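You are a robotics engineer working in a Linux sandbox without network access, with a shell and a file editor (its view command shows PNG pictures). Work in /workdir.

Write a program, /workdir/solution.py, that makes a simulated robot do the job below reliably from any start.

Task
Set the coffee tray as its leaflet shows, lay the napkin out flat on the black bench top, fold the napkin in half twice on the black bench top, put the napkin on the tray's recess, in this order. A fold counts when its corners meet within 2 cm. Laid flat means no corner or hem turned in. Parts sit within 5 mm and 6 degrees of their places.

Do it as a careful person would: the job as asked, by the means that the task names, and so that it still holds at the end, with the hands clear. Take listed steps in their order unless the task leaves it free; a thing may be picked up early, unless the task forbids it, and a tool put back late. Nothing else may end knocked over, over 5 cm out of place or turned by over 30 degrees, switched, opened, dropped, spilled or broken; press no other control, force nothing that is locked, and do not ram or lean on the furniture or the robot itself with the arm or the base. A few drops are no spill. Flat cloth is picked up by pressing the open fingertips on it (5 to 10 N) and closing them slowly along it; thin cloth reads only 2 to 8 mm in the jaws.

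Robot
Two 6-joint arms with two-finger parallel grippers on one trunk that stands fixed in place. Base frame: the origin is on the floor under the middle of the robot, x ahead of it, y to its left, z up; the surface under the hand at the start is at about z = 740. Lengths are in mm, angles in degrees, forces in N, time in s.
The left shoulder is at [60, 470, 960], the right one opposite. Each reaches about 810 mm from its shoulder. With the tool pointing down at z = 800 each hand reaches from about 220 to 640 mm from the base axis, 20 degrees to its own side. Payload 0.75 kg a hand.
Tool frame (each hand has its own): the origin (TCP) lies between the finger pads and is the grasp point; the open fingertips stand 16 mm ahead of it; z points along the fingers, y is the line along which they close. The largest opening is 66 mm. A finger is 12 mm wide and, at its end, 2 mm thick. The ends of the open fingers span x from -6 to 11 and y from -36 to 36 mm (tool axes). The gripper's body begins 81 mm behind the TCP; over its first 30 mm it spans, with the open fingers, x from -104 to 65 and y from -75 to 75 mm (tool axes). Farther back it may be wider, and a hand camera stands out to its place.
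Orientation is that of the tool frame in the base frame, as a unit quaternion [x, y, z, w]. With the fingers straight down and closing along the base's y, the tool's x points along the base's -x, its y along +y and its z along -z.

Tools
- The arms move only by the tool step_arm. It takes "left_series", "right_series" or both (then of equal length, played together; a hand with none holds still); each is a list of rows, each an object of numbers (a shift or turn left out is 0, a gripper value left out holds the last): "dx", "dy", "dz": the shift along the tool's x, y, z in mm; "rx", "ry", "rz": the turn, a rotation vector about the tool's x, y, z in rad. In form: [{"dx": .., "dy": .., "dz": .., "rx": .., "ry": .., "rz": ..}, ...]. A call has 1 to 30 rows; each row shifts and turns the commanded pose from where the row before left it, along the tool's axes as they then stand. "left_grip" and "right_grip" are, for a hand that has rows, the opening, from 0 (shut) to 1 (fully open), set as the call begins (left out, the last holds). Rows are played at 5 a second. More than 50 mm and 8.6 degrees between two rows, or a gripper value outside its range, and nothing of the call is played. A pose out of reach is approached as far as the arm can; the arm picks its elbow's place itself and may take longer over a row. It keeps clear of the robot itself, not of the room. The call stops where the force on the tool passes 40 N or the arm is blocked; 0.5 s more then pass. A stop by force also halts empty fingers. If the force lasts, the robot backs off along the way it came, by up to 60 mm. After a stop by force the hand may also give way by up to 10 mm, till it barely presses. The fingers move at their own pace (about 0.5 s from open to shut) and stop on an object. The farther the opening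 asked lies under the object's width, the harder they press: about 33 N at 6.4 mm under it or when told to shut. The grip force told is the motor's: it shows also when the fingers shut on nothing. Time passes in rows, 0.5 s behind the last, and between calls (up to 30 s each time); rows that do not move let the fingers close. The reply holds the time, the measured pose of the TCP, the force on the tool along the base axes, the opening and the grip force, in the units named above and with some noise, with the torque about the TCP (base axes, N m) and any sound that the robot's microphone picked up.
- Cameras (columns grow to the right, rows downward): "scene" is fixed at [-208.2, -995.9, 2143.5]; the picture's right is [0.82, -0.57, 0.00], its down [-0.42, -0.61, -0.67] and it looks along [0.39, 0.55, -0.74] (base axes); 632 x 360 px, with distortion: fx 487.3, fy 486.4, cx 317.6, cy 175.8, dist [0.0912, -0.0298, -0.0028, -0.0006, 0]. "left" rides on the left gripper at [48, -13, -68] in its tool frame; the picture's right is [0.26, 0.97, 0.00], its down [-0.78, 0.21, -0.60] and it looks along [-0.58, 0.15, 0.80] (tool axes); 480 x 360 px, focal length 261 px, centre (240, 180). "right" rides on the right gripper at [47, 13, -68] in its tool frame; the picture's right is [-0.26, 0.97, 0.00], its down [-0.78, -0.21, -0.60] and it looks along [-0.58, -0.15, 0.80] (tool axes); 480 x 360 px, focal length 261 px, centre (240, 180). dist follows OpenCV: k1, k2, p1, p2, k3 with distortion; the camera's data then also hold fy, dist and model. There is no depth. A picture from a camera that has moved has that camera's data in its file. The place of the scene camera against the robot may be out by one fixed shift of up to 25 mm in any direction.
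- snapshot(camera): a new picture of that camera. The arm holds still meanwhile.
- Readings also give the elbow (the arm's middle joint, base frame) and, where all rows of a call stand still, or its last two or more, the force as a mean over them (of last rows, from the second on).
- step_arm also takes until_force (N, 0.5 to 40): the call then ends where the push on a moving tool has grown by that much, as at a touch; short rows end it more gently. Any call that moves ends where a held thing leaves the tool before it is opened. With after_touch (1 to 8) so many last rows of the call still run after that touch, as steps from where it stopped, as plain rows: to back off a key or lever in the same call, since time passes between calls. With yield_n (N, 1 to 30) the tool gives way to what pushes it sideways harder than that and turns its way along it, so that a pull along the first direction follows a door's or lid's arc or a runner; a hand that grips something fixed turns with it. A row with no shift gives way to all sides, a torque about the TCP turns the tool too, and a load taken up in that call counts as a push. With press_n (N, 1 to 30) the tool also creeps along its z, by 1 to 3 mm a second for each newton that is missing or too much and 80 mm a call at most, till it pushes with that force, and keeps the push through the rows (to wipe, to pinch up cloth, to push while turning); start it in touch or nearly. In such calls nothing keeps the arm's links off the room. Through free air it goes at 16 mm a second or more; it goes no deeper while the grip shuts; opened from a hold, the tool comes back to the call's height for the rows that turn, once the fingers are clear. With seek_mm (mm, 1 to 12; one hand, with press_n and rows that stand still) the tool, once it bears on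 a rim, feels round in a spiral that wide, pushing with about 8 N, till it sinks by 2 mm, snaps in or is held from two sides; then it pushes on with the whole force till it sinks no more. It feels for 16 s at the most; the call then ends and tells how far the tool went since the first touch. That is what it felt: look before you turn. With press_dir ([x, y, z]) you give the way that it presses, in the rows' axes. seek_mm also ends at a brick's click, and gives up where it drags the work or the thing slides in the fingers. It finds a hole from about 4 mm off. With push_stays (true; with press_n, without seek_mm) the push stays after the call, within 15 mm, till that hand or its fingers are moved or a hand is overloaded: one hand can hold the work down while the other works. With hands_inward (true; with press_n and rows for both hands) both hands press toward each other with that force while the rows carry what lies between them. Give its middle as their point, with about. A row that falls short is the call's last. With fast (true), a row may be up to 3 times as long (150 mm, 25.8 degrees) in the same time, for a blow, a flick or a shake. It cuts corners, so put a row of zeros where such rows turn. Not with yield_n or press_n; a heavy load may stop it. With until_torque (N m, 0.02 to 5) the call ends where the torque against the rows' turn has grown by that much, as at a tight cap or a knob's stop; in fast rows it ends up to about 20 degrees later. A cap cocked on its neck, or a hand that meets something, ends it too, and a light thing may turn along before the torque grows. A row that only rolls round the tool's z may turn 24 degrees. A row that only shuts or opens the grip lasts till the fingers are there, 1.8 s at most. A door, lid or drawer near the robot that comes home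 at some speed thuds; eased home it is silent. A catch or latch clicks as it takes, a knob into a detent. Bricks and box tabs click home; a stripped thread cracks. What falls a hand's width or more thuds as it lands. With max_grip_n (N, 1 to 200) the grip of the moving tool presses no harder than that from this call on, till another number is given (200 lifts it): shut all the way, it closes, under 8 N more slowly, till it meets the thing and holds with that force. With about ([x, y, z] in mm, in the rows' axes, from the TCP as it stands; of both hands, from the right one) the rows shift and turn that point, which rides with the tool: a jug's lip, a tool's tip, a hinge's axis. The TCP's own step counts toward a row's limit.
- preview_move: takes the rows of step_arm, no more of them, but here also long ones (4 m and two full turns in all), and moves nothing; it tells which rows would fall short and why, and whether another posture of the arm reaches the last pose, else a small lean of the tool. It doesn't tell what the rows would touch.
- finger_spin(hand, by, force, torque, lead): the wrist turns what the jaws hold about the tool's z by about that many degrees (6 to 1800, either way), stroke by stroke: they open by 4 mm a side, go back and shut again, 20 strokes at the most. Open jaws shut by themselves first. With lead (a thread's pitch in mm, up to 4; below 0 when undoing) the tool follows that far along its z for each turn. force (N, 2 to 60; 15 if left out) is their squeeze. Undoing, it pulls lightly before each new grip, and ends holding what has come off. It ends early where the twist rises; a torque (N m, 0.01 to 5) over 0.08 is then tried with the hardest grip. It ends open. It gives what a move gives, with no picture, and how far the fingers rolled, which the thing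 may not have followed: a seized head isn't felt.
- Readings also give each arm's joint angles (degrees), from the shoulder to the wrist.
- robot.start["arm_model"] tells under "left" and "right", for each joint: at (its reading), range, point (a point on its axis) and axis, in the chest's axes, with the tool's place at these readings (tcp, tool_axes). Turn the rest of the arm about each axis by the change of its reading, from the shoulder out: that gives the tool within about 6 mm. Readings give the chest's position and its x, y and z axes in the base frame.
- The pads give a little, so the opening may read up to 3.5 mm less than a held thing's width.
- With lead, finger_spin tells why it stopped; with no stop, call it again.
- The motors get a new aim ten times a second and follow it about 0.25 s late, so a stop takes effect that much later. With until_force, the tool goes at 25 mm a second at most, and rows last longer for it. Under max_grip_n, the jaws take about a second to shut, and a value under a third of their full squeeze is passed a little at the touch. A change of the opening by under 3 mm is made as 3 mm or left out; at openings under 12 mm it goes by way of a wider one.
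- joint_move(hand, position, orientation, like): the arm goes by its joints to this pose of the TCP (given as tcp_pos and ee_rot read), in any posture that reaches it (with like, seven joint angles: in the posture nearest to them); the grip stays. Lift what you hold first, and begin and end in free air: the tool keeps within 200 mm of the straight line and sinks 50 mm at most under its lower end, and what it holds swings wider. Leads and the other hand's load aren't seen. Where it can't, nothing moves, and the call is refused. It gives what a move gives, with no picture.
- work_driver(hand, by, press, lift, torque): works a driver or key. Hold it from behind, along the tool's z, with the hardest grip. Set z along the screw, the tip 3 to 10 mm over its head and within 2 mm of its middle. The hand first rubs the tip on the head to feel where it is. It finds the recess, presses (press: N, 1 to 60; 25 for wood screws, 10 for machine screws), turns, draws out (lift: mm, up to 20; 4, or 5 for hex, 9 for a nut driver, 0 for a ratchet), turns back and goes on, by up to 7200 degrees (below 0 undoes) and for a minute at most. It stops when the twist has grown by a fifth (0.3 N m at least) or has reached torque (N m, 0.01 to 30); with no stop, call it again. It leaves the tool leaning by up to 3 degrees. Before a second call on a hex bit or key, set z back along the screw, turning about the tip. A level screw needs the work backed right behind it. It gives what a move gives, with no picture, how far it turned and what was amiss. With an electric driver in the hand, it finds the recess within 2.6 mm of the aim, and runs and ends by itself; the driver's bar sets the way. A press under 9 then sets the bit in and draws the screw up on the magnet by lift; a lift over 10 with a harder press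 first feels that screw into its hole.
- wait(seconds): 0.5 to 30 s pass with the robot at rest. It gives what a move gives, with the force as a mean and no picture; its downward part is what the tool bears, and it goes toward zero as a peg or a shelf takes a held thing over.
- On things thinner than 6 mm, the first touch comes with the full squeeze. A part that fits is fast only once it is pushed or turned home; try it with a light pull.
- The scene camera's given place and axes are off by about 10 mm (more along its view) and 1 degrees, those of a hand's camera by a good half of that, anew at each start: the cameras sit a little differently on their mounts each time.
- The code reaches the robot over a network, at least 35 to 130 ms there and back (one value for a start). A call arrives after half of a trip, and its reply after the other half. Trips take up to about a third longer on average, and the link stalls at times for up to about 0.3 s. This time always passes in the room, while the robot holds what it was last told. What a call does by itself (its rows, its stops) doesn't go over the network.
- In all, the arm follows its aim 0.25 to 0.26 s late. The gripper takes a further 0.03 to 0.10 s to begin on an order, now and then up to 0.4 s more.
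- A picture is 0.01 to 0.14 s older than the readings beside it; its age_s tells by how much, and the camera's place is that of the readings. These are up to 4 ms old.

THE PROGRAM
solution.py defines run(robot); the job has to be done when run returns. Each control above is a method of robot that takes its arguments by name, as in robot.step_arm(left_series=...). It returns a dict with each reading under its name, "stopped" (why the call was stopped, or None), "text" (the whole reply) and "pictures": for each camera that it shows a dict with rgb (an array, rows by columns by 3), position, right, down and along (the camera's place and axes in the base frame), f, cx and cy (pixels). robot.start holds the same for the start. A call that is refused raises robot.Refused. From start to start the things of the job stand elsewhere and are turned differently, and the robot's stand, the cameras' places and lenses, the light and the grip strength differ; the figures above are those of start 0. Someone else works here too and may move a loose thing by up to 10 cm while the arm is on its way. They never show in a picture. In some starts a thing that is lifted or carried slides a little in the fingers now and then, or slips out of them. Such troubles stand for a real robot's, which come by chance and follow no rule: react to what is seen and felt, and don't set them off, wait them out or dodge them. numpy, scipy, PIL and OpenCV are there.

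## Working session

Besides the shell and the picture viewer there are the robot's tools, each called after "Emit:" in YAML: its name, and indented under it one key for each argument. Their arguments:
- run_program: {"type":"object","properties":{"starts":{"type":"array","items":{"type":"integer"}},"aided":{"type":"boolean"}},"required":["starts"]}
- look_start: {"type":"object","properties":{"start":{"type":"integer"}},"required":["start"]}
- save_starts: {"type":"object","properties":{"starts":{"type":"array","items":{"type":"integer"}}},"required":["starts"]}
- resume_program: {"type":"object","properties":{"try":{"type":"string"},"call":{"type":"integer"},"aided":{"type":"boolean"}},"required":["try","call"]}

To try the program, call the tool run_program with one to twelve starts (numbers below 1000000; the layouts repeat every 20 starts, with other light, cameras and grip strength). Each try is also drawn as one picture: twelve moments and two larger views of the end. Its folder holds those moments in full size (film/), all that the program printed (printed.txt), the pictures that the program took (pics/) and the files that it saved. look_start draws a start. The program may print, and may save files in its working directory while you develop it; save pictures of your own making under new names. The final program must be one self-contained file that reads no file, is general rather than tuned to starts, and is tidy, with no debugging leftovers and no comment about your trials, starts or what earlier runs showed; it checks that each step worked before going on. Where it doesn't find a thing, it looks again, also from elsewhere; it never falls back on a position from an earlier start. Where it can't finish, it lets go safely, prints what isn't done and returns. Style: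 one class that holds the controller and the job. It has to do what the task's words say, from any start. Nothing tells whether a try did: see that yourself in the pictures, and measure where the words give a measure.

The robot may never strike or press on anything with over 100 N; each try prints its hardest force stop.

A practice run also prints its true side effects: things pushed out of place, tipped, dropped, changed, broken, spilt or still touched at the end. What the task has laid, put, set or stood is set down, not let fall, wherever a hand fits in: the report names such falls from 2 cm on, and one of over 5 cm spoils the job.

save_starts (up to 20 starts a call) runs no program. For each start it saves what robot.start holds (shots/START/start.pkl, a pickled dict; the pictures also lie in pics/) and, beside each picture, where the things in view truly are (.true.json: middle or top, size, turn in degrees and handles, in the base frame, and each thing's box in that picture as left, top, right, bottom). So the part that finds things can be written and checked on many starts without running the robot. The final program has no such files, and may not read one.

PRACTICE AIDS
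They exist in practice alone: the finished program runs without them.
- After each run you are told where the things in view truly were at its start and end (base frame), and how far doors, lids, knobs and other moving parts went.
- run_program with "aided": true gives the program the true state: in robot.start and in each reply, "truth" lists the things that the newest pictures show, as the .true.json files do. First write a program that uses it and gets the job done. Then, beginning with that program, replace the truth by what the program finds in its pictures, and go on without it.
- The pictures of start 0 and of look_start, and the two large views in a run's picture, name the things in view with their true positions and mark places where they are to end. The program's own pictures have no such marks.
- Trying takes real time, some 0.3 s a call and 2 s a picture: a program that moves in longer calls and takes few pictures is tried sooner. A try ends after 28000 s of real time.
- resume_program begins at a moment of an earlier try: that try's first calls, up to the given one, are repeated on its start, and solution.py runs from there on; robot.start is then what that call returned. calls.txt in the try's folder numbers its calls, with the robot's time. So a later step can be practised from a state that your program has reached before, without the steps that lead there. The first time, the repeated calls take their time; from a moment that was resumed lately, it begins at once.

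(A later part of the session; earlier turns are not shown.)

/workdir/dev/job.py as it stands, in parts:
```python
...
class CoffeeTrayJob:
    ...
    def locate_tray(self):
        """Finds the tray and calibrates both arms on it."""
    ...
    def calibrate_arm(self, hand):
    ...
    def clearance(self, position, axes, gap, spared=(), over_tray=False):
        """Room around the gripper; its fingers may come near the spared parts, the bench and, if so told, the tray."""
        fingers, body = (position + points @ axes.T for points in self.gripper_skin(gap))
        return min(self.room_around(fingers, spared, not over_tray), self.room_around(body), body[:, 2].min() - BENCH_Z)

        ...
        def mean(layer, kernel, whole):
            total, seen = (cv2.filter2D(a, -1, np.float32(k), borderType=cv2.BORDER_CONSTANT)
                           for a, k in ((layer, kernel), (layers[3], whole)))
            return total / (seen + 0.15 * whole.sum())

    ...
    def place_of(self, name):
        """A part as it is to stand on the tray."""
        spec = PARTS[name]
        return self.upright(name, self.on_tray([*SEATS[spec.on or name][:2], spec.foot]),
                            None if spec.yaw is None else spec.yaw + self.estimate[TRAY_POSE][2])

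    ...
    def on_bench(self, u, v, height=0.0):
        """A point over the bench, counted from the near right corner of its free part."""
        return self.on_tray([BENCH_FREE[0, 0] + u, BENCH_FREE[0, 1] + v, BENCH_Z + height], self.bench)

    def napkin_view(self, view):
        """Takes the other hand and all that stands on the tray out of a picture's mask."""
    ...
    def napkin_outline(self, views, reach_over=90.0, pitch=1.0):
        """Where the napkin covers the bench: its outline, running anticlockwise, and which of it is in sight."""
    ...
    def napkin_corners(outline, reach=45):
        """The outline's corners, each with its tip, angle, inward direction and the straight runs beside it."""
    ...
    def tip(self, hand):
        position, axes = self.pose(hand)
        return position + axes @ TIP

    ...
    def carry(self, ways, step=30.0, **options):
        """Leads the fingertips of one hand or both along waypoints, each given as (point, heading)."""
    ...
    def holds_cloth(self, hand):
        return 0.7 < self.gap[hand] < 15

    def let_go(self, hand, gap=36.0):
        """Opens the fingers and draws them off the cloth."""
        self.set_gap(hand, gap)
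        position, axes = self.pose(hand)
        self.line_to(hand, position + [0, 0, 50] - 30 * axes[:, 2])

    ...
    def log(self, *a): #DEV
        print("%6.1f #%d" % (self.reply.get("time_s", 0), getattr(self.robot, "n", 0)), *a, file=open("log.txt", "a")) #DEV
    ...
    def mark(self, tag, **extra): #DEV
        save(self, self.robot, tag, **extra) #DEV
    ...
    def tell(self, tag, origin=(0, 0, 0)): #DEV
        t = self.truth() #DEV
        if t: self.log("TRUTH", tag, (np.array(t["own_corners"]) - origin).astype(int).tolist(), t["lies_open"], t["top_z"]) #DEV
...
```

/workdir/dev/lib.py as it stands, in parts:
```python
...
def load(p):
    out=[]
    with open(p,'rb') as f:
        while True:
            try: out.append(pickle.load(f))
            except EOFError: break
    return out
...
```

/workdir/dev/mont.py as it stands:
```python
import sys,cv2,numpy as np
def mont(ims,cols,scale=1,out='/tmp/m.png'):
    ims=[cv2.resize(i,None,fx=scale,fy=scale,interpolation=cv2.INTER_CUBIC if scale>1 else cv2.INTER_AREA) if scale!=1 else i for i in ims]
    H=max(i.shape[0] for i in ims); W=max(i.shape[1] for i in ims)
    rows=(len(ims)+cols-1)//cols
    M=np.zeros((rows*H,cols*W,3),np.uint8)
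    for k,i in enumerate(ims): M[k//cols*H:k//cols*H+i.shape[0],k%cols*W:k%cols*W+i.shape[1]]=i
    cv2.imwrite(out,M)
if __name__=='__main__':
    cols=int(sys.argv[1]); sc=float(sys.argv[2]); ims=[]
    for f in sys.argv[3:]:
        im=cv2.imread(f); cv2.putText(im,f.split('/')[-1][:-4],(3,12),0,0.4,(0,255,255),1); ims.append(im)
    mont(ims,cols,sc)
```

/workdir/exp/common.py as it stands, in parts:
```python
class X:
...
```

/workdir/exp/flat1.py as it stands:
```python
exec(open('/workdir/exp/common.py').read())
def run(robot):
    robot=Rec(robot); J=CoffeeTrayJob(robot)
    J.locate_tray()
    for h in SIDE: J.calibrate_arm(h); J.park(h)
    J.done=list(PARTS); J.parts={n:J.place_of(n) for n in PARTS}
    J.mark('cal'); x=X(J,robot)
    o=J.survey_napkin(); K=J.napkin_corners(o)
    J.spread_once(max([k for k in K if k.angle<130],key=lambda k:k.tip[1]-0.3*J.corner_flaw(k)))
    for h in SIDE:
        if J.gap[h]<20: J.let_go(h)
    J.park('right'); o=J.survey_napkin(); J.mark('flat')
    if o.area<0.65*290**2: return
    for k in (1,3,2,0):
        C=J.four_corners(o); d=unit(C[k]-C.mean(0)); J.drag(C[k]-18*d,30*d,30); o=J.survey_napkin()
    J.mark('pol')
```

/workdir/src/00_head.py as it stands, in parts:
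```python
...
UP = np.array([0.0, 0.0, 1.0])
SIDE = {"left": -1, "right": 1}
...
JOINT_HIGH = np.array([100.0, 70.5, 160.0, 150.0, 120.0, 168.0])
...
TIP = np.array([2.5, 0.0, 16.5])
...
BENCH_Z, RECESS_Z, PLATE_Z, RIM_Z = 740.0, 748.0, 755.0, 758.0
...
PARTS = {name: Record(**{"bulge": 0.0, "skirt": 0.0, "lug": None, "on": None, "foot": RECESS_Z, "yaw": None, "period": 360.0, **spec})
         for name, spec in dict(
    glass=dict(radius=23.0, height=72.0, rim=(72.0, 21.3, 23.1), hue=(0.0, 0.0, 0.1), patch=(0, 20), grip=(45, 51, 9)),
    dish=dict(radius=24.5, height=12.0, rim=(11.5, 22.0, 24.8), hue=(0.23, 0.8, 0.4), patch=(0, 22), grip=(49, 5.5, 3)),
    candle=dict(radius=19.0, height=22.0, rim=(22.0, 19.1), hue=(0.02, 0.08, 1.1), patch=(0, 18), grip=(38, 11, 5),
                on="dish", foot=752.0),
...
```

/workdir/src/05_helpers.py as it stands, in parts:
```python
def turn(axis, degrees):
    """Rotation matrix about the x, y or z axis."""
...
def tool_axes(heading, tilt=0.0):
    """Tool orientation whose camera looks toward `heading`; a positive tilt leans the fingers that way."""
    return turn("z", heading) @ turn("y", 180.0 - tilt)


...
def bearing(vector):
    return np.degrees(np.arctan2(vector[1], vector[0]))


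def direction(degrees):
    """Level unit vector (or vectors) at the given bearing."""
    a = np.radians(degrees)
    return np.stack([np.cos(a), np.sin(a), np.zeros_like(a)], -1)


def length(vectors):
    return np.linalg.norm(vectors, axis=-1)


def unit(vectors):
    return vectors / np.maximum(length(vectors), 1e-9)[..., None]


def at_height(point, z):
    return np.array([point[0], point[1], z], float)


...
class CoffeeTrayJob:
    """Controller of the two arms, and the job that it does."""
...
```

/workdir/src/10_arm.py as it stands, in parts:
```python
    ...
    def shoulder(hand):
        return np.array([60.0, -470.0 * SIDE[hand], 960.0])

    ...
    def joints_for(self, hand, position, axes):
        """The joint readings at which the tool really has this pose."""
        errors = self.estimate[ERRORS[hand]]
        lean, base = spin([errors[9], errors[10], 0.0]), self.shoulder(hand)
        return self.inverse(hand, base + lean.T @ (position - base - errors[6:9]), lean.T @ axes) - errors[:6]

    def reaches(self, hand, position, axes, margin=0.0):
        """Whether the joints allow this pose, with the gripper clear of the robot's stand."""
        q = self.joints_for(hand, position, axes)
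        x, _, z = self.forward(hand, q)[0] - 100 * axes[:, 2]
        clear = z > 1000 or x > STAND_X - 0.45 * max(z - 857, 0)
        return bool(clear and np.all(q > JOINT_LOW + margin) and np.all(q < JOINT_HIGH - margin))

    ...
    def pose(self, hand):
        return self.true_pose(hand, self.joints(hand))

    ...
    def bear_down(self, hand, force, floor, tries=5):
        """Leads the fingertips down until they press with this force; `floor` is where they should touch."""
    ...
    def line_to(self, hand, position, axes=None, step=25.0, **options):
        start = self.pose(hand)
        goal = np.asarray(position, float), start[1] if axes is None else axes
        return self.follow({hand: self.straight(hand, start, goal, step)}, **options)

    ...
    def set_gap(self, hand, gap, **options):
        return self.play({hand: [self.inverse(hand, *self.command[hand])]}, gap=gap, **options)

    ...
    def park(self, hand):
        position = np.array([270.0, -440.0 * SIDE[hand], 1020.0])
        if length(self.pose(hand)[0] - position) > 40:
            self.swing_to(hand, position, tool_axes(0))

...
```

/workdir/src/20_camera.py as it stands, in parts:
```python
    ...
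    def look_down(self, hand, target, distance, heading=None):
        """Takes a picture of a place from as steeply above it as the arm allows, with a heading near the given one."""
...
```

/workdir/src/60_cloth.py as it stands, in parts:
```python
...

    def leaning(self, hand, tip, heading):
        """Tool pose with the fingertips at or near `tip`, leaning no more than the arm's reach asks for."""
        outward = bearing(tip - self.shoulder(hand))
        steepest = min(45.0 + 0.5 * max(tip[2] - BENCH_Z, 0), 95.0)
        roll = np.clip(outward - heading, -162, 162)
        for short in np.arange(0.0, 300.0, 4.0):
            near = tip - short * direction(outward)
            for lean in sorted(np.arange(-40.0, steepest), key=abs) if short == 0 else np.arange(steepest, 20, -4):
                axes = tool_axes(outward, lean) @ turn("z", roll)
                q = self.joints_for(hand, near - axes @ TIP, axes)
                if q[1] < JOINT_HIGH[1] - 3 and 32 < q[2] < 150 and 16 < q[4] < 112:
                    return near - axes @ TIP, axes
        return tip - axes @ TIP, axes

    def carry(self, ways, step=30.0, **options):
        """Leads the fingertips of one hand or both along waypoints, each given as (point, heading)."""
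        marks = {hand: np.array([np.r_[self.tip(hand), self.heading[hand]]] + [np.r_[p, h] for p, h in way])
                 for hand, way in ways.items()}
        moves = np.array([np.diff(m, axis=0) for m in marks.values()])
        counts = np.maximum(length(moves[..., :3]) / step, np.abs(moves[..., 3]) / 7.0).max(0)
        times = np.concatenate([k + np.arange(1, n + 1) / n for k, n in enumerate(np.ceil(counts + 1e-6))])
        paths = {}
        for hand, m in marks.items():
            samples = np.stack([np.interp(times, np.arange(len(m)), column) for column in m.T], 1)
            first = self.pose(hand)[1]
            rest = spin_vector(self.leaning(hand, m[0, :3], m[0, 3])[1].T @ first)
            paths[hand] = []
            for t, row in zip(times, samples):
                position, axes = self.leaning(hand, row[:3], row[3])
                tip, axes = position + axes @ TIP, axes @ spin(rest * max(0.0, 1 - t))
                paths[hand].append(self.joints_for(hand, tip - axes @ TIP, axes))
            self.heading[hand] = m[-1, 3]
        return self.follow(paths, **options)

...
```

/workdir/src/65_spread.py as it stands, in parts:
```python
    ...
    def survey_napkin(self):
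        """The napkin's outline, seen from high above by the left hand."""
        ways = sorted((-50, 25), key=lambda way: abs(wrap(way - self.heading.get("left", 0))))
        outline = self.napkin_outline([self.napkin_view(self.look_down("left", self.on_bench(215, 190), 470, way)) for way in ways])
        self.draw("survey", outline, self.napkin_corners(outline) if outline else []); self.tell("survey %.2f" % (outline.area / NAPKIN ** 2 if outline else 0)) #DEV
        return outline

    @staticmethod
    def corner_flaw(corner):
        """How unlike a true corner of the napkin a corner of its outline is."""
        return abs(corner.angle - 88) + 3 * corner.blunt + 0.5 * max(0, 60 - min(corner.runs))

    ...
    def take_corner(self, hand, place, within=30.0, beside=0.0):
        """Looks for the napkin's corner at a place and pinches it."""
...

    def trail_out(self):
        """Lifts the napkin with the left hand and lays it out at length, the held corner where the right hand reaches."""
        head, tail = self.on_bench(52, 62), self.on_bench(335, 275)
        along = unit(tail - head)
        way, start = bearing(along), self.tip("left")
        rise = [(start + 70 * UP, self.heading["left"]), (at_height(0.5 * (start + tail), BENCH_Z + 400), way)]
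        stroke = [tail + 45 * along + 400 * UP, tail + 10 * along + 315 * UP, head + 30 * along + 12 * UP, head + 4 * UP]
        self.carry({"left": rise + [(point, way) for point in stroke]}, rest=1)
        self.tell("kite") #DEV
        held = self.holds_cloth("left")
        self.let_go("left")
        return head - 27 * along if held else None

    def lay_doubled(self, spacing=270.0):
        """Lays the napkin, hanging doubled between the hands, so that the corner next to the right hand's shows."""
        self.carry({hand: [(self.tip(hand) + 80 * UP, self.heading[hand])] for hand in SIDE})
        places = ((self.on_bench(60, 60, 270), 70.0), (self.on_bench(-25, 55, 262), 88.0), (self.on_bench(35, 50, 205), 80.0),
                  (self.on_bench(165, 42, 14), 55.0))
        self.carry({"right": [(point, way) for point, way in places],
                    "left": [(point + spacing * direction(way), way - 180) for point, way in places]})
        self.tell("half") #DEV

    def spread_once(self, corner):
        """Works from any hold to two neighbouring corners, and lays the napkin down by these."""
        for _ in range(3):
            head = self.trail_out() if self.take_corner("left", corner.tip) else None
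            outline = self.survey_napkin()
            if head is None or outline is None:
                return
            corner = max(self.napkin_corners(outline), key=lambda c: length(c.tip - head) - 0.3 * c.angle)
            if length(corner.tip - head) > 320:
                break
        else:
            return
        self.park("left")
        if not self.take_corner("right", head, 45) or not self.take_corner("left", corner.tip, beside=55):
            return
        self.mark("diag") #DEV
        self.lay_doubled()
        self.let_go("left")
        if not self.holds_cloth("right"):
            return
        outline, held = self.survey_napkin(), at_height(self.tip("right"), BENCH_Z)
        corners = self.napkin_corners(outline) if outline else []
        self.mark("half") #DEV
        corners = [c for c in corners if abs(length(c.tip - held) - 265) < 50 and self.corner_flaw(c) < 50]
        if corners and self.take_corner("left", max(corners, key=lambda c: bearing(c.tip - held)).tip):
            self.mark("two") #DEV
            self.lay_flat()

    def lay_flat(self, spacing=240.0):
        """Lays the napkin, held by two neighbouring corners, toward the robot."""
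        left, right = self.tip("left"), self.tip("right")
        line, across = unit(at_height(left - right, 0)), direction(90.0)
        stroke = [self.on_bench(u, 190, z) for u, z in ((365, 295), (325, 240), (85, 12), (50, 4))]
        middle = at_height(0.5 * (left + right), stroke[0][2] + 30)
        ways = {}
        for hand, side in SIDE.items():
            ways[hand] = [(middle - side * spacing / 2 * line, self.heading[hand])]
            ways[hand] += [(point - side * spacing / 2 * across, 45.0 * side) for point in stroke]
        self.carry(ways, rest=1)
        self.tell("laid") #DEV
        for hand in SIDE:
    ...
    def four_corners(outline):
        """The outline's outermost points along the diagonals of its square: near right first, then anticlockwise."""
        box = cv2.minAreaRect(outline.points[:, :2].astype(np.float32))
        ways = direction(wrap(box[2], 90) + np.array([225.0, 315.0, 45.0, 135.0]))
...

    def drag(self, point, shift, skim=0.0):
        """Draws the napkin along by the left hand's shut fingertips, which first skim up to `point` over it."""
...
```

View /tmp/m.png

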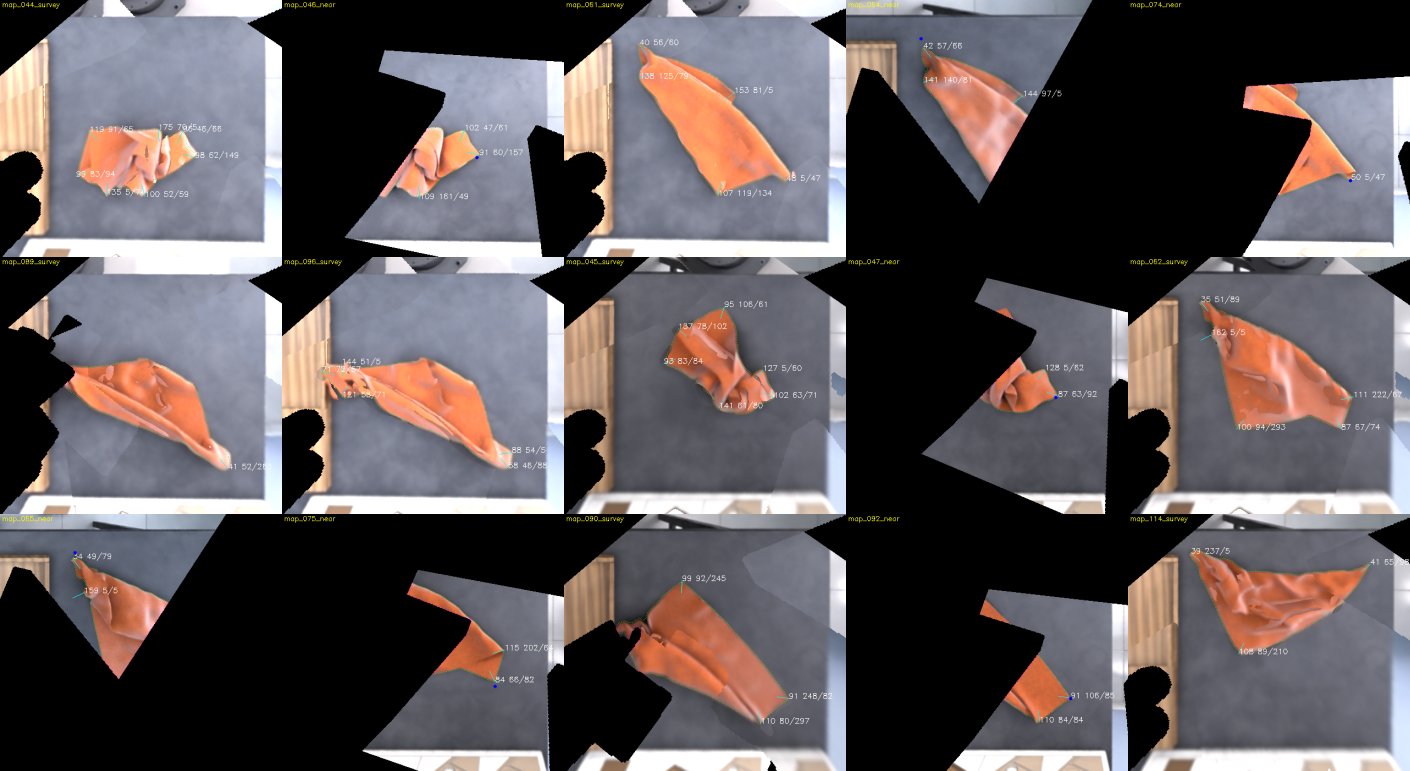

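```bash
cd /workdir; python3 - <<'E'
import re
p='src/65_spread.py'; s=open(p).read()
a=s.index('    def lay_doubled'); b=s.index('    @staticmethod\n    def four_corners')
new='''    def spread_once(self, corner):
        """Works from any hold to two neighbouring corners, and lays the napkin down by these."""
        for _ in range(3):
            head = self.trail_out() if self.take_corner("left", corner.tip) else None
            outline = self.survey_napkin()
            if head is None or outline is None:
                return
            corner = max(self.napkin_corners(outline), key=lambda c: length(c.tip - head) - 0.3 * c.angle)
            if length(corner.tip - head) > 320:
                break
        else:
            return
        self.park("left")
        if not self.take_corner("right", head, 45) or not self.take_corner("left", corner.tip, beside=55):
            return
        self.mark("diag") #DEV
        self.lay_out(np.clip(length(self.tip("left") - self.tip("right")), 240, 305))
        self.let_go("left")
        if not self.holds_cloth("right"):
            return
        outline, held = self.survey_napkin(), at_height(self.tip("right"), BENCH_Z)
        corners = self.napkin_corners(outline) if outline else []
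        self.mark("half") #DEV
        corners = [c for c in corners if 150 < length(c.tip - held) < 300 and self.corner_flaw(c) < 50]
        if corners and self.take_corner("left", min(corners, key=lambda c: bearing(c.tip - held)).tip):
            self.mark("two") #DEV
            self.lay_out(240.0)
            for hand in SIDE:
                self.bear_down(hand, 3.0, BENCH_Z + 2)
                self.let_go(hand)

    def lay_out(self, spacing):
        """Lifts the napkin with both hands and lays it toward the robot."""
        left, right = self.tip("left"), self.tip("right")
        line, across = unit(at_height(left - right, 0)), direction(90.0)
        stroke = [self.on_bench(u, 65 + spacing / 2, z) for u, z in ((365, 295), (325, 240), (85, 12), (50, 4))]
        middle = at_height(0.5 * (left + right), stroke[0][2] + 30)
        ways = {}
        for hand, side in SIDE.items():
            ways[hand] = [(middle - side * spacing / 2 * line, self.heading[hand])]
            ways[hand] += [(point - side * spacing / 2 * across, 45.0 * side) for point in stroke]
        self.carry(ways, rest=1)
        self.tell("laid %d" % spacing) #DEV

'''
open(p,'w').write(s[:a]+new+s[b:])
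E
python3 dev/build.py exp/flat1.py
cat > dev/lg.sh <<'E'
#!/bin/bash
# lg.sh RUNPREFIX [pattern] : compact logs of all starts of a run
for d in /workdir/runs/$1_*; do echo "== ${d##*_}"; grep -E "${2:-.}" $d/log.txt | grep -v calibrate | sed 's/^ *[0-9.]* //; s/  */ /g; s/\[ /[/g; s/, /,/g; s/TRUTH //; s/CHECKPOINT/CK/' | cut -c1-${W:-150}; done
E
chmod +x dev/lg.sh
```

```text
(no output)
```

Emit:
run_program:
  starts: [0,2,4,7]
  aided: true

```text
start 0: the program ran to its end; ended at 324 s after 162 calls; force stops 0; side effects: none; picture: runs/047_start0/film.png
truly, at the start (base frame, mm): small water glass middle [610.0, -238.0, 776.0], turned -57.0 degrees; brass candle dish middle [503.0, -238.0, 746.0], turned -80.0 degrees; mini pumpkin middle [724.0, -266.0, 763.0], turned -94.0 degrees; red sugar pot middle [415.0, -242.0, 759.0], turned -90.0 degrees; little cream jug middle [333.0, -235.0, 766.0], turned -163.0 degrees; little saucer middle [381.0, -321.0, 748.0], turned -96.0 degrees; green coffee cup middle [298.0, -318.0, 765.0], turned -84.0 degrees; wooden sugar lid middle [482.0, -319.0, 753.0], turned -84.0 degrees; night light candle middle [590.0, -313.0, 751.0], turned -112.0 degrees; napkin middle [500.0, 206.0, 757.0], its own corners [[496.0, 313.0, 742.0], [491.0, 222.0, 740.0], [450.0, 119.0, 741.0], [461.0, 116.0, 743.0]], 21% lying open; black bench top top [545.0, 33.0, 740.0], turned 90.0 degrees; tray's recess top [391.0, -72.0, 748.0], turned -90.0 degrees; oak coffee tray middle [460.0, -72.0, 749.0], turned -90.0 degrees; raffia spool middle [395.0, -435.0, 754.0], turned -90.0 degrees; pin frog middle [315.0, -435.0, 750.0], turned -90.0 degrees; stem tape middle [475.0, -435.0, 749.0], turned -90.0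 degrees
truly, at the end (base frame, mm): small water glass middle [610.0, -238.0, 776.0], turned -57.0 degrees; brass candle dish middle [503.0, -238.0, 746.0], turned -80.0 degrees; mini pumpkin middle [724.0, -266.0, 763.0], turned -94.0 degrees; red sugar pot middle [415.0, -242.0, 759.0], turned -90.0 degrees; little cream jug middle [333.0, -235.0, 766.0], turned -163.0 degrees; little saucer middle [381.0, -321.0, 748.0], turned -96.0 degrees; green coffee cup middle [298.0, -318.0, 765.0], turned -84.0 degrees; wooden sugar lid middle [482.0, -319.0, 753.0], turned -84.0 degrees; night light candle middle [590.0, -313.0, 751.0], turned -112.0 degrees; napkin middle [406.0, 237.0, 742.0], its own corners [[277.0, 73.0, 751.0], [562.0, 115.0, 741.0], [538.0, 401.0, 741.0], [260.0, 362.0, 763.0]], 97% lying open; black bench top top [545.0, 33.0, 740.0], turned 90.0 degrees; tray's recess top [391.0, -72.0, 748.0], turned -90.0 degrees; pin frog middle [315.0, -435.0, 750.0], turned -90.0 degrees; raffia spool middle [395.0, -435.0, 754.0], turned -90.0 degrees; brown box right front ear middle [317.0, -592.0, 741.0], turned to -0.0 degrees (shut 90.0, open 0.0); brown box inner wall middle [430.0, -532.0, 741.0], turned to -0.0 degrees (shut 90.0, open 0.0)
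truly, parts that move: brown box right front ear turns from 90 (shut) to 0 (open) degrees: -0 at the start, -0 to -0 on the way, -0 at the end; brown box inner wall turns from 90 (shut) to 0 (open) degrees: -0 at the start, -0 to -0 on the way, -0 at the end; brown box wall top turns from 90 (shut) to 0 (open) degrees: -0 at the start, -0 to -0 on the way, -0 at the end

start 2: the program ran to its end; ended at 240 s after 115 calls; force stops 0; side effects: none; picture: runs/047_start2/film.png
truly, at the start (base frame, mm): small water glass middle [723.0, -265.0, 776.0], turned 140.0 degrees; brass candle dish middle [681.0, -425.0, 746.0], turned 75.0 degrees; mini pumpkin middle [696.0, -350.0, 763.0], turned 99.0 degrees; red sugar pot middle [354.0, -461.0, 759.0], turned -77.0 degrees; little cream jug middle [536.0, -343.0, 766.0], turned 96.0 degrees; little saucer middle [430.0, -359.0, 748.0], turned 71.0 degrees; green coffee cup middle [300.0, -361.0, 765.0], turned -79.0 degrees; wooden sugar lid middle [494.0, -455.0, 753.0], turned -147.0 degrees; night light candle middle [602.0, -407.0, 751.0], turned 108.0 degrees; napkin middle [416.0, 140.0, 760.0], its own corners [[466.0, 237.0, 741.0], [413.0, 145.0, 741.0], [336.0, 71.0, 741.0], [308.0, 143.0, 741.0]], 22% lying open; black bench top top [545.0, -67.0, 740.0], turned 90.0 degrees; tray's recess top [391.0, -172.0, 748.0], turned -90.0 degrees; oak coffee tray middle [460.0, -172.0, 749.0], turned -90.0 degrees; pin frog middle [315.0, -535.0, 750.0], turned -90.0 degrees; raffia spool middle [395.0, -535.0, 754.0], turned -90.0 degrees; stem tape middle [475.0, -535.0, 749.0], turned -90.0 degrees
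truly, at the end (base frame, mm): small water glass middle [723.0, -265.0, 776.0], turned 140.0 degrees; brass candle dish middle [681.0, -425.0, 746.0], turned 75.0 degrees; mini pumpkin middle [696.0, -350.0, 763.0], turned 99.0 degrees; red sugar pot middle [354.0, -461.0, 759.0], turned -77.0 degrees; little cream jug middle [536.0, -343.0, 766.0], turned 96.0 degrees; little saucer middle [430.0, -359.0, 748.0], turned 71.0 degrees; green coffee cup middle [300.0, -361.0, 765.0], turned -79.0 degrees; wooden sugar lid middle [494.0, -455.0, 753.0], turned -147.0 degrees; night light candle middle [602.0, -407.0, 751.0], turned 108.0 degrees; napkin middle [380.0, 117.0, 747.0], its own corners [[282.0, -16.0, 743.0], [452.0, 25.0, 741.0], [548.0, 202.0, 741.0], [283.0, 253.0, 749.0]], 57% lying open; black bench top top [545.0, -67.0, 740.0], turned 90.0 degrees; tray's recess top [391.0, -172.0, 748.0], turned -90.0 degrees; pin frog middle [315.0, -535.0, 750.0], turned -90.0 degrees; raffia spool middle [395.0, -535.0, 754.0], turned -90.0 degrees; stem tape middle [475.0, -535.0, 749.0], turned -90.0 degrees; oak coffee tray middle [460.0, -172.0, 749.0], turned -90.0 degrees
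truly, parts that move: brown box inner wall turns from 90 (shut) to 0 (open) degrees: -0 at the start, -0 to -0 on the way, -0 at the end

start 4: the program ran to its end; ended at 251 s after 116 calls; force stops 0; side effects: none; picture: runs/047_start4/film.png
truly, at the start (base frame, mm): small water glass middle [683.0, -231.0, 776.0], turned 0.0 degrees; brass candle dish middle [420.0, -241.0, 746.0], turned -72.0 degrees; mini pumpkin middle [682.0, -311.0, 763.0], turned -70.0 degrees; red sugar pot middle [596.0, -243.0, 759.0], turned 176.0 degrees; little cream jug middle [295.0, -237.0, 766.0], turned -77.0 degrees; little saucer middle [389.0, -357.0, 748.0], turned -179.0 degrees; green coffee cup middle [300.0, -314.0, 765.0], turned -94.0 degrees; wooden sugar lid middle [507.0, -251.0, 753.0], turned -83.0 degrees; night light candle middle [527.0, -328.0, 751.0], turned -95.0 degrees; napkin middle [486.0, 178.0, 761.0], its own corners [[517.0, 292.0, 745.0], [486.0, 199.0, 741.0], [412.0, 49.0, 741.0], [525.0, 215.0, 771.0]], 26% lying open; black bench top top [545.0, 33.0, 740.0], turned 90.0 degrees; tray's recess top [391.0, -72.0, 748.0], turned -90.0 degrees; oak coffee tray middle [460.0, -72.0, 749.0], turned -90.0 degrees; raffia spool middle [395.0, -435.0, 754.0], turned -90.0 degrees; pin frog middle [315.0, -435.0, 750.0], turned -90.0 degrees; stem tape middle [475.0, -435.0, 749.0], turned -90.0 degrees
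truly, at the end (base frame, mm): small water glass middle [683.0, -231.0, 776.0], turned 0.0 degrees; brass candle dish middle [420.0, -241.0, 746.0], turned -72.0 degrees; mini pumpkin middle [682.0, -311.0, 763.0], turned -70.0 degrees; red sugar pot middle [596.0, -243.0, 759.0], turned 176.0 degrees; little cream jug middle [295.0, -237.0, 766.0], turned -77.0 degrees; little saucer middle [389.0, -357.0, 748.0], turned -179.0 degrees; green coffee cup middle [300.0, -314.0, 765.0], turned -94.0 degrees; wooden sugar lid middle [507.0, -251.0, 753.0], turned -83.0 degrees; night light candle middle [527.0, -328.0, 751.0], turned -95.0 degrees; napkin middle [354.0, 244.0, 749.0], its own corners [[295.0, 58.0, 741.0], [477.0, 223.0, 741.0], [352.0, 396.0, 741.0], [352.0, 248.0, 741.0]], 41% lying open; black bench top top [545.0, 33.0, 740.0], turned 90.0 degrees; tray's recess top [391.0, -72.0, 748.0], turned -90.0 degrees; pin frog middle [315.0, -435.0, 750.0], turned -90.0 degrees; raffia spool middle [395.0, -435.0, 754.0], turned -90.0 degrees; brown box right front ear middle [317.0, -592.0, 741.0], turned to -0.0 degrees (shut 90.0, open 0.0); brown box inner wall middle [430.0, -532.0, 741.0], turned to -0.0 degrees (shut 90.0, open 0.0)
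truly, parts that move: brown box right front ear turns from 90 (shut) to 0 (open) degrees: -0 at the start, -0 to -0 on the way, -0 at the end; brown box inner wall turns from 90 (shut) to 0 (open) degrees: -0 at the start, -0 to -0 on the way, -0 at the end

start 7: the program ran to its end; ended at 324 s after 170 calls; force stops 0; side effects: none; picture: runs/047_start7/film.png
truly, at the start (base frame, mm): small water glass middle [581.0, -346.0, 776.0], turned -99.0 degrees; brass candle dish middle [508.0, -340.0, 746.0], turned -91.0 degrees; mini pumpkin middle [552.0, -435.0, 763.0], turned -37.0 degrees; red sugar pot middle [428.0, -341.0, 759.0], turned -105.0 degrees; little cream jug middle [346.0, -338.0, 766.0], turned 2.0 degrees; little saucer middle [395.0, -426.0, 748.0], turned -90.0 degrees; green coffee cup middle [302.0, -416.0, 765.0], turned -82.0 degrees; wooden sugar lid middle [465.0, -420.0, 753.0], turned -90.0 degrees; night light candle middle [730.0, -271.0, 751.0], turned -150.0 degrees; napkin middle [502.0, 84.0, 755.0], its own corners [[531.0, 180.0, 741.0], [486.0, 103.0, 740.0], [418.0, 3.0, 741.0], [510.0, 64.0, 776.0]], 23% lying open; black bench top top [545.0, -67.0, 740.0], turned 90.0 degrees; tray's recess top [391.0, -172.0, 748.0], turned -90.0 degrees; stem tape middle [475.0, -535.0, 749.0], turned -90.0 degrees; raffia spool middle [395.0, -535.0, 754.0], turned -90.0 degrees; votive middle [555.0, -530.0, 753.0], turned -90.0 degrees; oak coffee tray middle [460.0, -172.0, 749.0], turned -90.0 degrees
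truly, at the end (base frame, mm): small water glass middle [581.0, -346.0, 776.0], turned -99.0 degrees; brass candle dish middle [508.0, -340.0, 746.0], turned -91.0 degrees; mini pumpkin middle [552.0, -435.0, 763.0], turned -37.0 degrees; red sugar pot middle [428.0, -341.0, 759.0], turned -105.0 degrees; little cream jug middle [346.0, -338.0, 766.0], turned 2.0 degrees; little saucer middle [395.0, -426.0, 748.0], turned -90.0 degrees; green coffee cup middle [302.0, -416.0, 765.0], turned -82.0 degrees; wooden sugar lid middle [465.0, -420.0, 753.0], turned -90.0 degrees; night light candle middle [730.0, -271.0, 751.0], turned -150.0 degrees; napkin middle [398.0, 91.0, 744.0], its own corners [[295.0, -44.0, 748.0], [355.0, 228.0, 755.0], [555.0, 214.0, 744.0], [492.0, -56.0, 741.0]], 69% lying open; black bench top top [545.0, -67.0, 740.0], turned 90.0 degrees; tray's recess top [391.0, -172.0, 748.0], turned -90.0 degrees; pin frog middle [315.0, -535.0, 750.0], turned -90.0 degrees; raffia spool middle [395.0, -535.0, 754.0], turned -90.0 degrees; stem tape middle [475.0, -535.0, 749.0], turned -90.0 degrees; brown box inner wall middle [430.0, -632.0, 741.0], turned to -0.0 degrees (shut 90.0, open 0.0)
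truly, parts that move: brown box inner wall turns from 90 (shut) to 0 (open) degrees: -0 at the start, -0 to -0 on the way, -0 at the end
```

```bash
cd /workdir; dev/lg.sh 047 "TRUTH|STOP|firm|pol"; f=""; for s in 0 2 4 7; do f="$f $(ls runs/047_start$s/map_*survey* | sed -n '2,4p;$p')"; done; python3 dev/mont.py 4 0.55 $f
```

```text
== start0
#43 survey 0.22 [[496,313,742],[491,222,740],[450,119,741],[461,116,743]] 0.21 803.0
#52 firm left 8.5 [0.62 -0.59 1.94] [3.5,-1.0,12.6] -103 -103 0
#54 kite [[295,93,743],[419,176,741],[465,358,744],[542,186,741]] 0.37 782.0
#60 survey 0.39 [[297,90,750],[420,176,741],[465,358,745],[542,186,741]] 0.38 780.0
#70 firm right 2.0 [-0.94 1.13 4.31] [-4.9,-10.8,8.7] 14 14 18
#79 firm left 2.0 [-0.44 -1.44 1.9 ] [-2.3,1.5,12.1] -67 -67 0
#81 laid 240 [[300,99,763],[450,199,741],[276,407,747],[493,263,741]] 0.42 768.0
#87 survey 0.42 [[299,99,764],[450,199,741],[276,408,747],[494,262,741]] 0.42 770.0
#96 firm left 1.7 [-0.36 0.65 1.53] [-3.6,1.3,11.4] -177 -177 0
#98 laid 240 [[289,105,764],[551,105,741],[539,393,741],[334,344,751]] 0.76 764.0
#111 survey 0.82 [[294,88,757],[551,105,741],[535,394,741],[341,338,741]] 0.78 762.0
#123 survey 0.87 [[296,71,757],[571,88,741],[553,379,741],[356,331,741]] 0.84 763.0
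#138 survey 1.00 [[288,74,753],[555,107,741],[534,394,741],[254,356,764]] 0.95 764.0
#150 survey 1.01 [[298,94,754],[567,122,741],[550,414,741],[269,373,763]] 0.95 763.0
#162 survey 1.02 [[277,73,751],[562,115,741],[538,401,741],[260,362,763]] 0.97 763.0
#162 CK pol call 162
== start2
#45 survey 0.24 [[466,237,741],[413,145,741],[336,71,741],[308,143,741]] 0.22 808.0
#55 firm left 2.9 [-1.71 0.99 2.72] [-2.3,0.6,11.4] -110 -110 0
#57 kite [[292,-17,752],[453,72,752],[545,208,741],[483,101,742]] 0.28 792.0
#63 survey 0.31 [[289,-14,746],[456,71,747],[545,208,741],[483,101,742]] 0.31 788.0
#73 firm right 4.6 [-5.54 2.67 0.64] [-2.6,-1.8,6.7] 34 34 0
#82 firm left 2.2 [0.29 -1.72 3.09] [-0.3,-0.5,5.8] -163 -163 0
#84 laid 262 [[276,-15,753],[448,63,743],[315,311,773],[433,183,762]] 0.34 773.0
#89 STOPPED None ['row 11 (row 11: the arm would meet the other arm; short by 25.0 mm and 5.0 degrees)']
#90 survey 0.33 [[276,-15,755],[448,63,743],[326,324,741],[432,183,759]] 0.37 774.0
#100 firm left 1.4 [1.85 -0.39 3.43] [-0.5,0.6,7.8] -163 -163 6
#102 laid 240 [[275,-11,760],[452,25,741],[548,202,741],[294,260,755]] 0.55 774.0
#115 survey 0.59 [[282,-16,743],[452,25,741],[548,202,741],[283,253,749]] 0.57 771.0
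== start4
#46 survey 0.26 [[517,292,745],[486,199,741],[412,49,741],[525,215,771]] 0.26 796.0
#56 firm left 1.8 [1.85 -0.46 2.22] [-2.7,1.3,7.7] -119 -119 0
#58 kite [[294,100,755],[511,237,740],[523,294,741],[478,266,741]] 0.35 768.0
#64 survey 0.35 [[288,106,751],[511,237,740],[523,294,741],[478,266,741]] 0.35 768.0
#77 firm right 3.8 [5.96 0.38 5.63] [-3.8,-11.8,9.4] 43 43 24
#86 firm left 2.4 [-0.62 0.01 3.03] [2.4,-0.5,7.8] -136 -136 0
#88 laid 253 [[273,73,747],[391,303,741],[340,357,741],[347,326,741]] 0.27 773.0
#94 survey 0.28 [[274,72,750],[391,300,741],[341,356,741],[347,323,741]] 0.3 770.0
#103 firm left 4.5 [-0.53 -2.23 3.4 ] [0.1,-1.3,11.7] -160 -160 0
#105 laid 240 [[275,71,746],[476,225,741],[328,385,741],[354,247,741]] 0.37 778.0
#116 survey 0.42 [[295,58,741],[477,223,741],[352,396,741],[352,248,741]] 0.41 779.0
== start7
#44 survey 0.24 [[531,180,741],[486,103,740],[418,3,741],[510,64,776]] 0.23 789.0
#55 firm left 2.9 [3.37 -1.27 2.53] [0.1,0.3,10.4] -116 -116 0
#57 kite [[292,-4,741],[543,143,742],[606,245,741],[513,111,744]] 0.46 760.0
#63 survey 0.49 [[306,-21,741],[543,144,742],[606,245,741],[513,111,744]] 0.48 760.0
#74 firm right 2.6 [-1.11 3.92 1.17] [-1.7,-2.3,11.4] 59 59 0
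#83 firm left 1.9 [0.53 0.96 1.25] [3.4,-1.2,14.0] -143 -143 0
#85 laid 305 [[282,-7,746],[510,165,741],[299,356,718],[386,216,749]] 0.5 762.0
#90 STOPPED None ['row 10 (row 10: the arm would meet the other arm; short by 26.0 mm and 6.0 degrees)']
#91 survey 0.46 [[282,-7,747],[511,163,741],[326,347,699],[384,215,747]] 0.52 763.0
#101 firm left 3.1 [-0.39 -0.16 1.63] [1.7,-1.3,9.6] 174 -186 0
#103 laid 240 [[284,-3,745],[330,238,740],[545,258,744],[500,-34,741]] 0.7 769.0
#116 survey 0.70 [[281,-6,741],[350,250,757],[546,251,745],[484,-38,741]] 0.68 766.0
#131 survey 0.70 [[313,-46,741],[377,217,756],[573,204,745],[492,-57,741]] 0.68 765.0
#145 survey 0.74 [[310,-29,741],[357,244,755],[557,237,745],[505,-45,741]] 0.71 764.0
#156 survey 0.74 [[325,-16,741],[374,255,755],[575,252,744],[518,-29,741]] 0.71 764.0
#170 survey 0.71 [[295,-44,748],[355,228,755],[555,214,744],[492,-56,741]] 0.69 764.0
#170 CK pol call 170
```

View /tmp/m.png

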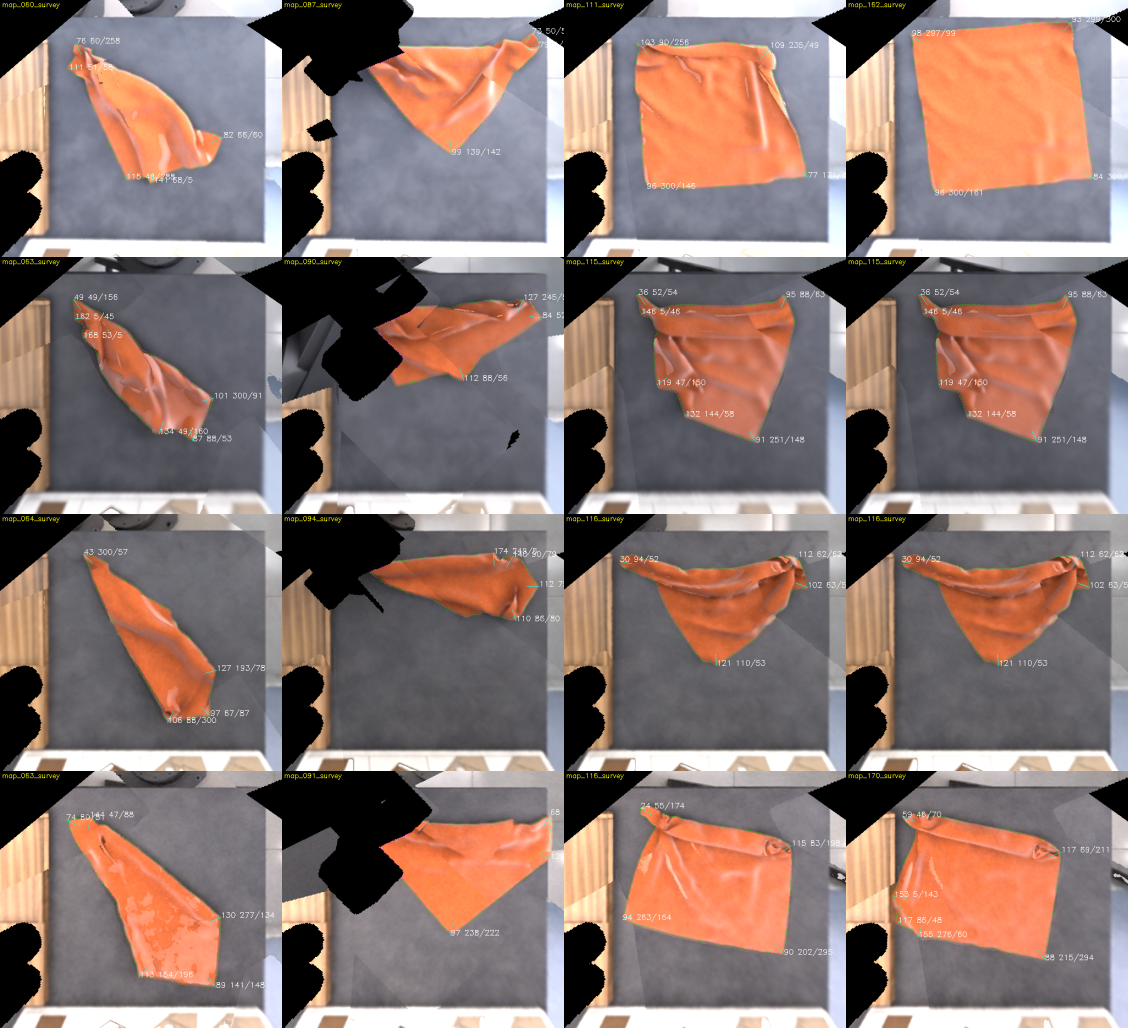

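```bash
cd /workdir; ls runs/047_start4 runs/047_start4/film; python3 - <<'E'
import json,glob
d=json.load(open(sorted(glob.glob('shots/4/pics/*scene.true.json'))[0]))
for t in (d if isinstance(d,list) else d.get('things',d)):
    if t['name']=='napkin': print(t)
E
which gcc cc g++ clang tcc; python3 -c "import mujoco" ; python3 -c "import numba"; pip list 2>/dev/null | head -30
```

```text
runs/047_start4:
calls.txt
ck_cal.pkl
ck_diag.pkl
ck_flat.pkl
ck_half.pkl
ck_two.pkl
film
film.png
log.pkl
log.txt
map_046_survey.png
map_048_near.png
map_064_survey.png
map_067_near.png
map_079_near.png
map_094_survey.png
map_096_near.png
map_116_survey.png
pics
printed.txt
solution.py

runs/047_start4/film:
00_0s.png
01_13s.png
02_24s.png
03_52s.png
04_71s.png
05_98s.png
06_111s.png
07_134s.png
08_159s.png
09_191s.png
10_215s.png
11_251s.png
{'name': 'napkin', 'centre': [486.0, 178.0, 761.0], 'corners': [[412.0, 49.0, 741.0], [500.0, 57.0, 750.0], [517.0, 292.0, 745.0], [478.0, 279.0, 742.0]], 'top_z': 796.0, 'own_corners': [[517.0, 292.0, 745.0], [486.0, 199.0, 741.0], [412.0, 49.0, 741.0], [525.0, 215.0, 771.0]], 'lies_open': 0.26, 'box': [254, 199, 310, 244]}which: no gcc in (/usr/local/sbin:/usr/local/bin:/usr/sbin:/usr/bin:/sbin:/bin)
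which: no cc in (/usr/local/sbin:/usr/local/bin:/usr/sbin:/usr/bin:/sbin:/bin)
which: no g++ in (/usr/local/sbin:/usr/local/bin:/usr/sbin:/usr/bin:/sbin:/bin)
which: no clang in (/usr/local/sbin:/usr/local/bin:/usr/sbin:/usr/bin:/sbin:/bin)
which: no tcc in (/usr/local/sbin:/usr/local/bin:/usr/sbin:/usr/bin:/sbin:/bin)
Traceback (most recent call last):
  File "<string>", line 1, in <module>
    import numba
ModuleNotFoundError: No module named 'numba'
```

```bash
cd /workdir; python3 -c "import mujoco; print(mujoco.__version__)"; python3 -c "
import importlib.metadata as m
print(sorted((d.metadata['Name'],d.version) for d in m.distributions()))"; nproc; free -g | head -2
```

```text
3.10.0
[('PyOpenGL', '3.1.10'), ('absl-py', '2.2.2'), ('etils', '1.12.0'), ('fsspec', '2024.12.0'), ('glfw', '2.10.0'), ('importlib_resources', '6.4.4'), ('mujoco', '3.10.0'), ('numpy', '2.3.5'), ('opencv-python-headless', '4.12.0.88'), ('pillow', '12.3.0'), ('scipy', '1.16.1'), ('typing_extensions', '4.15.0'), ('zipp', '3.21.0')]
2
               total        used        free      shared  buff/cache   available
Mem:               3           0           3           0           0           3
```

```bash
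cd /workdir
python3 - <<'E'
p='src/60_cloth.py'; s=open(p).read()
a=s.index('    def leaning'); b=s.index('    def carry')
s=s[:a]+'''    def leaning(self, hand, tip, heading):
        """Tool pose with the fingertips at or near `tip`, leaning no more than the arm's reach asks for."""
        outward = bearing(tip - self.shoulder(hand))
        roll = np.clip(outward - heading, -162, 162)
        for short in np.arange(0.0, 300.0, 5.0):
            near = tip - short * direction(outward)
            for lean in sorted(np.arange(-40.0, 95.0), key=abs) if short == 0 else np.arange(20.0, 95.0, 3.0):
                axes = tool_axes(outward, lean) @ turn("z", roll)
                q = self.joints_for(hand, near - axes @ TIP, axes)
                if q[1] < JOINT_HIGH[1] - 3 and 32 < q[2] < 150 and 16 < q[4] < 112:
                    if lean < 20 or self.clearance(near - axes @ TIP, axes, 0) > 10:
                        return near - axes @ TIP, axes
                    break
        return tip - axes @ TIP, axes

'''+s[b:]
open(p,'w').write(s)
p='src/65_spread.py'; s=open(p).read()
s=s.replace('''        outline = self.napkin_outline([self.napkin_view(self.look_down("left", self.on_bench(215, 190), 470, way)) for way in ways])
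''','''        middle = self.on_bench(215, 190) if self.tip("right")[2] > BENCH_Z + 100 else self.on_bench(270, 240)
        outline = self.napkin_outline([self.napkin_view(self.look_down("left", middle, 470, way)) for way in ways])
''')
a=s.index('    def trail_out'); b=s.index('    @staticmethod\n    def four_corners')
s=s[:a]+'''    def trail_out(self):
        """Lifts the napkin with the left hand and lays it out at length, the held corner where the right hand reaches."""
        head, tail = self.on_bench(50, 58), self.on_bench(390, 335)
        along = unit(tail - head)
        way, start = bearing(along), self.tip("left")
        rise = [(start + 70 * UP, self.heading["left"]), (at_height(0.5 * (start + tail), BENCH_Z + 420), way)]
        stroke = [tail + 400 * UP, head + 30 * along + 12 * UP, head + 4 * UP]
        self.carry({"left": rise + [(point, way) for point in stroke]}, rest=1)
        self.tell("kite") #DEV
        held = self.holds_cloth("left")
        self.let_go("left")
        return head - 27 * along if held else None

    def hoist(self, spacing, stroke, headings, v=55.0):
        """Lifts the napkin with both hands, and leads them side by side through the given depths and heights."""
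        left, right = self.tip("left"), self.tip("right")
        line, across = unit(at_height(left - right, 0)), direction(90.0)
        middle = at_height(0.5 * (left + right), BENCH_Z + stroke[0][1] + 25)
        ways = {}
        for hand, side in SIDE.items():
            ways[hand] = [(middle - side * spacing / 2 * line, self.heading[hand])]
            ways[hand] += [(self.on_bench(u, v + spacing / 2, z) - side * spacing / 2 * across, headings * side) for u, z in stroke]
        self.carry(ways, rest=1)

    def lay_toward(self, spacing):
        """Lays the napkin down toward the robot, by the two points that the hands hold."""
        self.hoist(spacing, ((375, 295), (325, 240), (85, 12), (50, 4)), 45.0)
        self.tell("laid %d" % spacing) #DEV

    def lay_away(self, spacing):
        """Lays the napkin down away from the robot and lets go, so that its free hem lies nearest."""
        self.hoist(spacing, ((60, 310), (-5, 300), (45, 240), (160, 125), (205, 85)), 125.0)
        self.tell("away") #DEV
        self.set_gap("right", 40)
        position, axes = self.pose("right")
        self.line_to("right", position + 40 * UP - 50 * axes[:, 2])
        self.carry({"left": [(self.on_bench(280, 55 + spacing, 6), self.heading["left"])]})
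        self.let_go("left")
        self.park("right")

    def find_hem(self, corner):
        """Works from any hold to two neighbouring corners, and lays the napkin down with the other two nearest."""
        for _ in range(3):
            head = self.trail_out() if self.take_corner("left", corner.tip) else None
            outline = self.survey_napkin()
            if head is None or outline is None:
                return
            corner = max(self.napkin_corners(outline), key=lambda c: length(c.tip - head) - 0.3 * c.angle)
            if length(corner.tip - head) > 340:
                break
        else:
            return
        self.park("left")
        if not self.take_corner("right", head, 45) or not self.take_corner("left", corner.tip, beside=50):
            return
        self.mark("diag") #DEV
        self.lay_toward(np.clip(length(self.tip("left") - self.tip("right")), 240, 290))
        self.let_go("left")
        if not self.holds_cloth("right"):
            return
        outline, held = self.survey_napkin(), at_height(self.tip("right"), BENCH_Z)
        corners = self.napkin_corners(outline) if outline else []
        self.mark("half") #DEV
        corners = [c for c in corners if 150 < length(c.tip - held) < 300 and self.corner_flaw(c) < 50]
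        if corners and self.take_corner("left", min(corners, key=lambda c: bearing(c.tip - held)).tip):
            self.mark("two") #DEV
            self.lay_away(240.0)

    def near_corners(self, outline):
        """The outline's two corners at the ends of its near edge, by hand."""
        corners = [c for c in self.napkin_corners(outline) if c.angle < 125]
        spots = {"right": self.on_bench(0, 20), "left": self.on_bench(0, 340)}
        return corners and {hand: min(corners, key=lambda c: length(c.tip - spot) + self.corner_flaw(c)) for hand, spot in spots.items()}

    def take_near_corners(self, corners):
        self.park("left")
        return all(self.take_corner(hand, corners[hand].tip) for hand in ("right", "left"))

    def release(self):
        for hand in SIDE:
            if self.gap[hand] < 20:
                self.let_go(hand)
        self.park("right")

'''+s[b:]
open(p,'w').write(s)
E
cat > exp/flat1.py <<'E'
exec(open('/workdir/exp/common.py').read())
def run(robot):
    robot=Rec(robot); J=CoffeeTrayJob(robot)
    J.locate_tray()
    for h in SIDE: J.calibrate_arm(h); J.park(h)
    J.done=list(PARTS); J.parts={n:J.place_of(n) for n in PARTS}
    J.mark('cal'); x=X(J,robot)
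    o=J.survey_napkin(); K=J.napkin_corners(o)
    J.find_hem(max([k for k in K if k.angle<130],key=lambda k:k.tip[1]-0.3*J.corner_flaw(k)))
    J.release(); o=J.survey_napkin(); J.mark('hem')
    K=J.near_corners(o)
    if K and 200<length(K['left'].tip-K['right'].tip)<310 and J.take_near_corners(K):
        J.mark('near'); J.lay_toward(246)
    J.release(); o=J.survey_napkin(); J.mark('flat')
    if o.area<0.75*290**2: return
    for k in (3,0,1,2):
        C=J.four_corners(o); d=unit(C[k]-C.mean(0)); J.drag(C[k]-18*d,30*d,30); o=J.survey_napkin()
    J.mark('pol')
E
python3 dev/build.py exp/flat1.py
cat > dev/sv.py <<'E'
"sv.py RUN cols scale tag... : per start, the survey maps made just before the given checkpoints"
import sys,glob,re,subprocess
run,cols,scale,*tags=sys.argv[1:]; F=[]
for d in sorted(glob.glob('/workdir/runs/%s_*'%run),key=lambda d:int(d.split('start')[1])):
    M=sorted(glob.glob(d+'/map_*survey*'),key=lambda m:int(re.search(r'map_(\d+)',m)[1])); log=open(d+'/log.txt').read()
    for t in tags:
        m=re.findall(r'CHECKPOINT %s call (\d+)'%t,log); n=int(m[-1]) if m else 9999
        F.append([f for f in M if int(re.search(r'map_(\d+)',f)[1])<=n][-1])
subprocess.run(['python3','/workdir/dev/mont.py',cols,scale]+F)
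E
```

```text
(no output)
```

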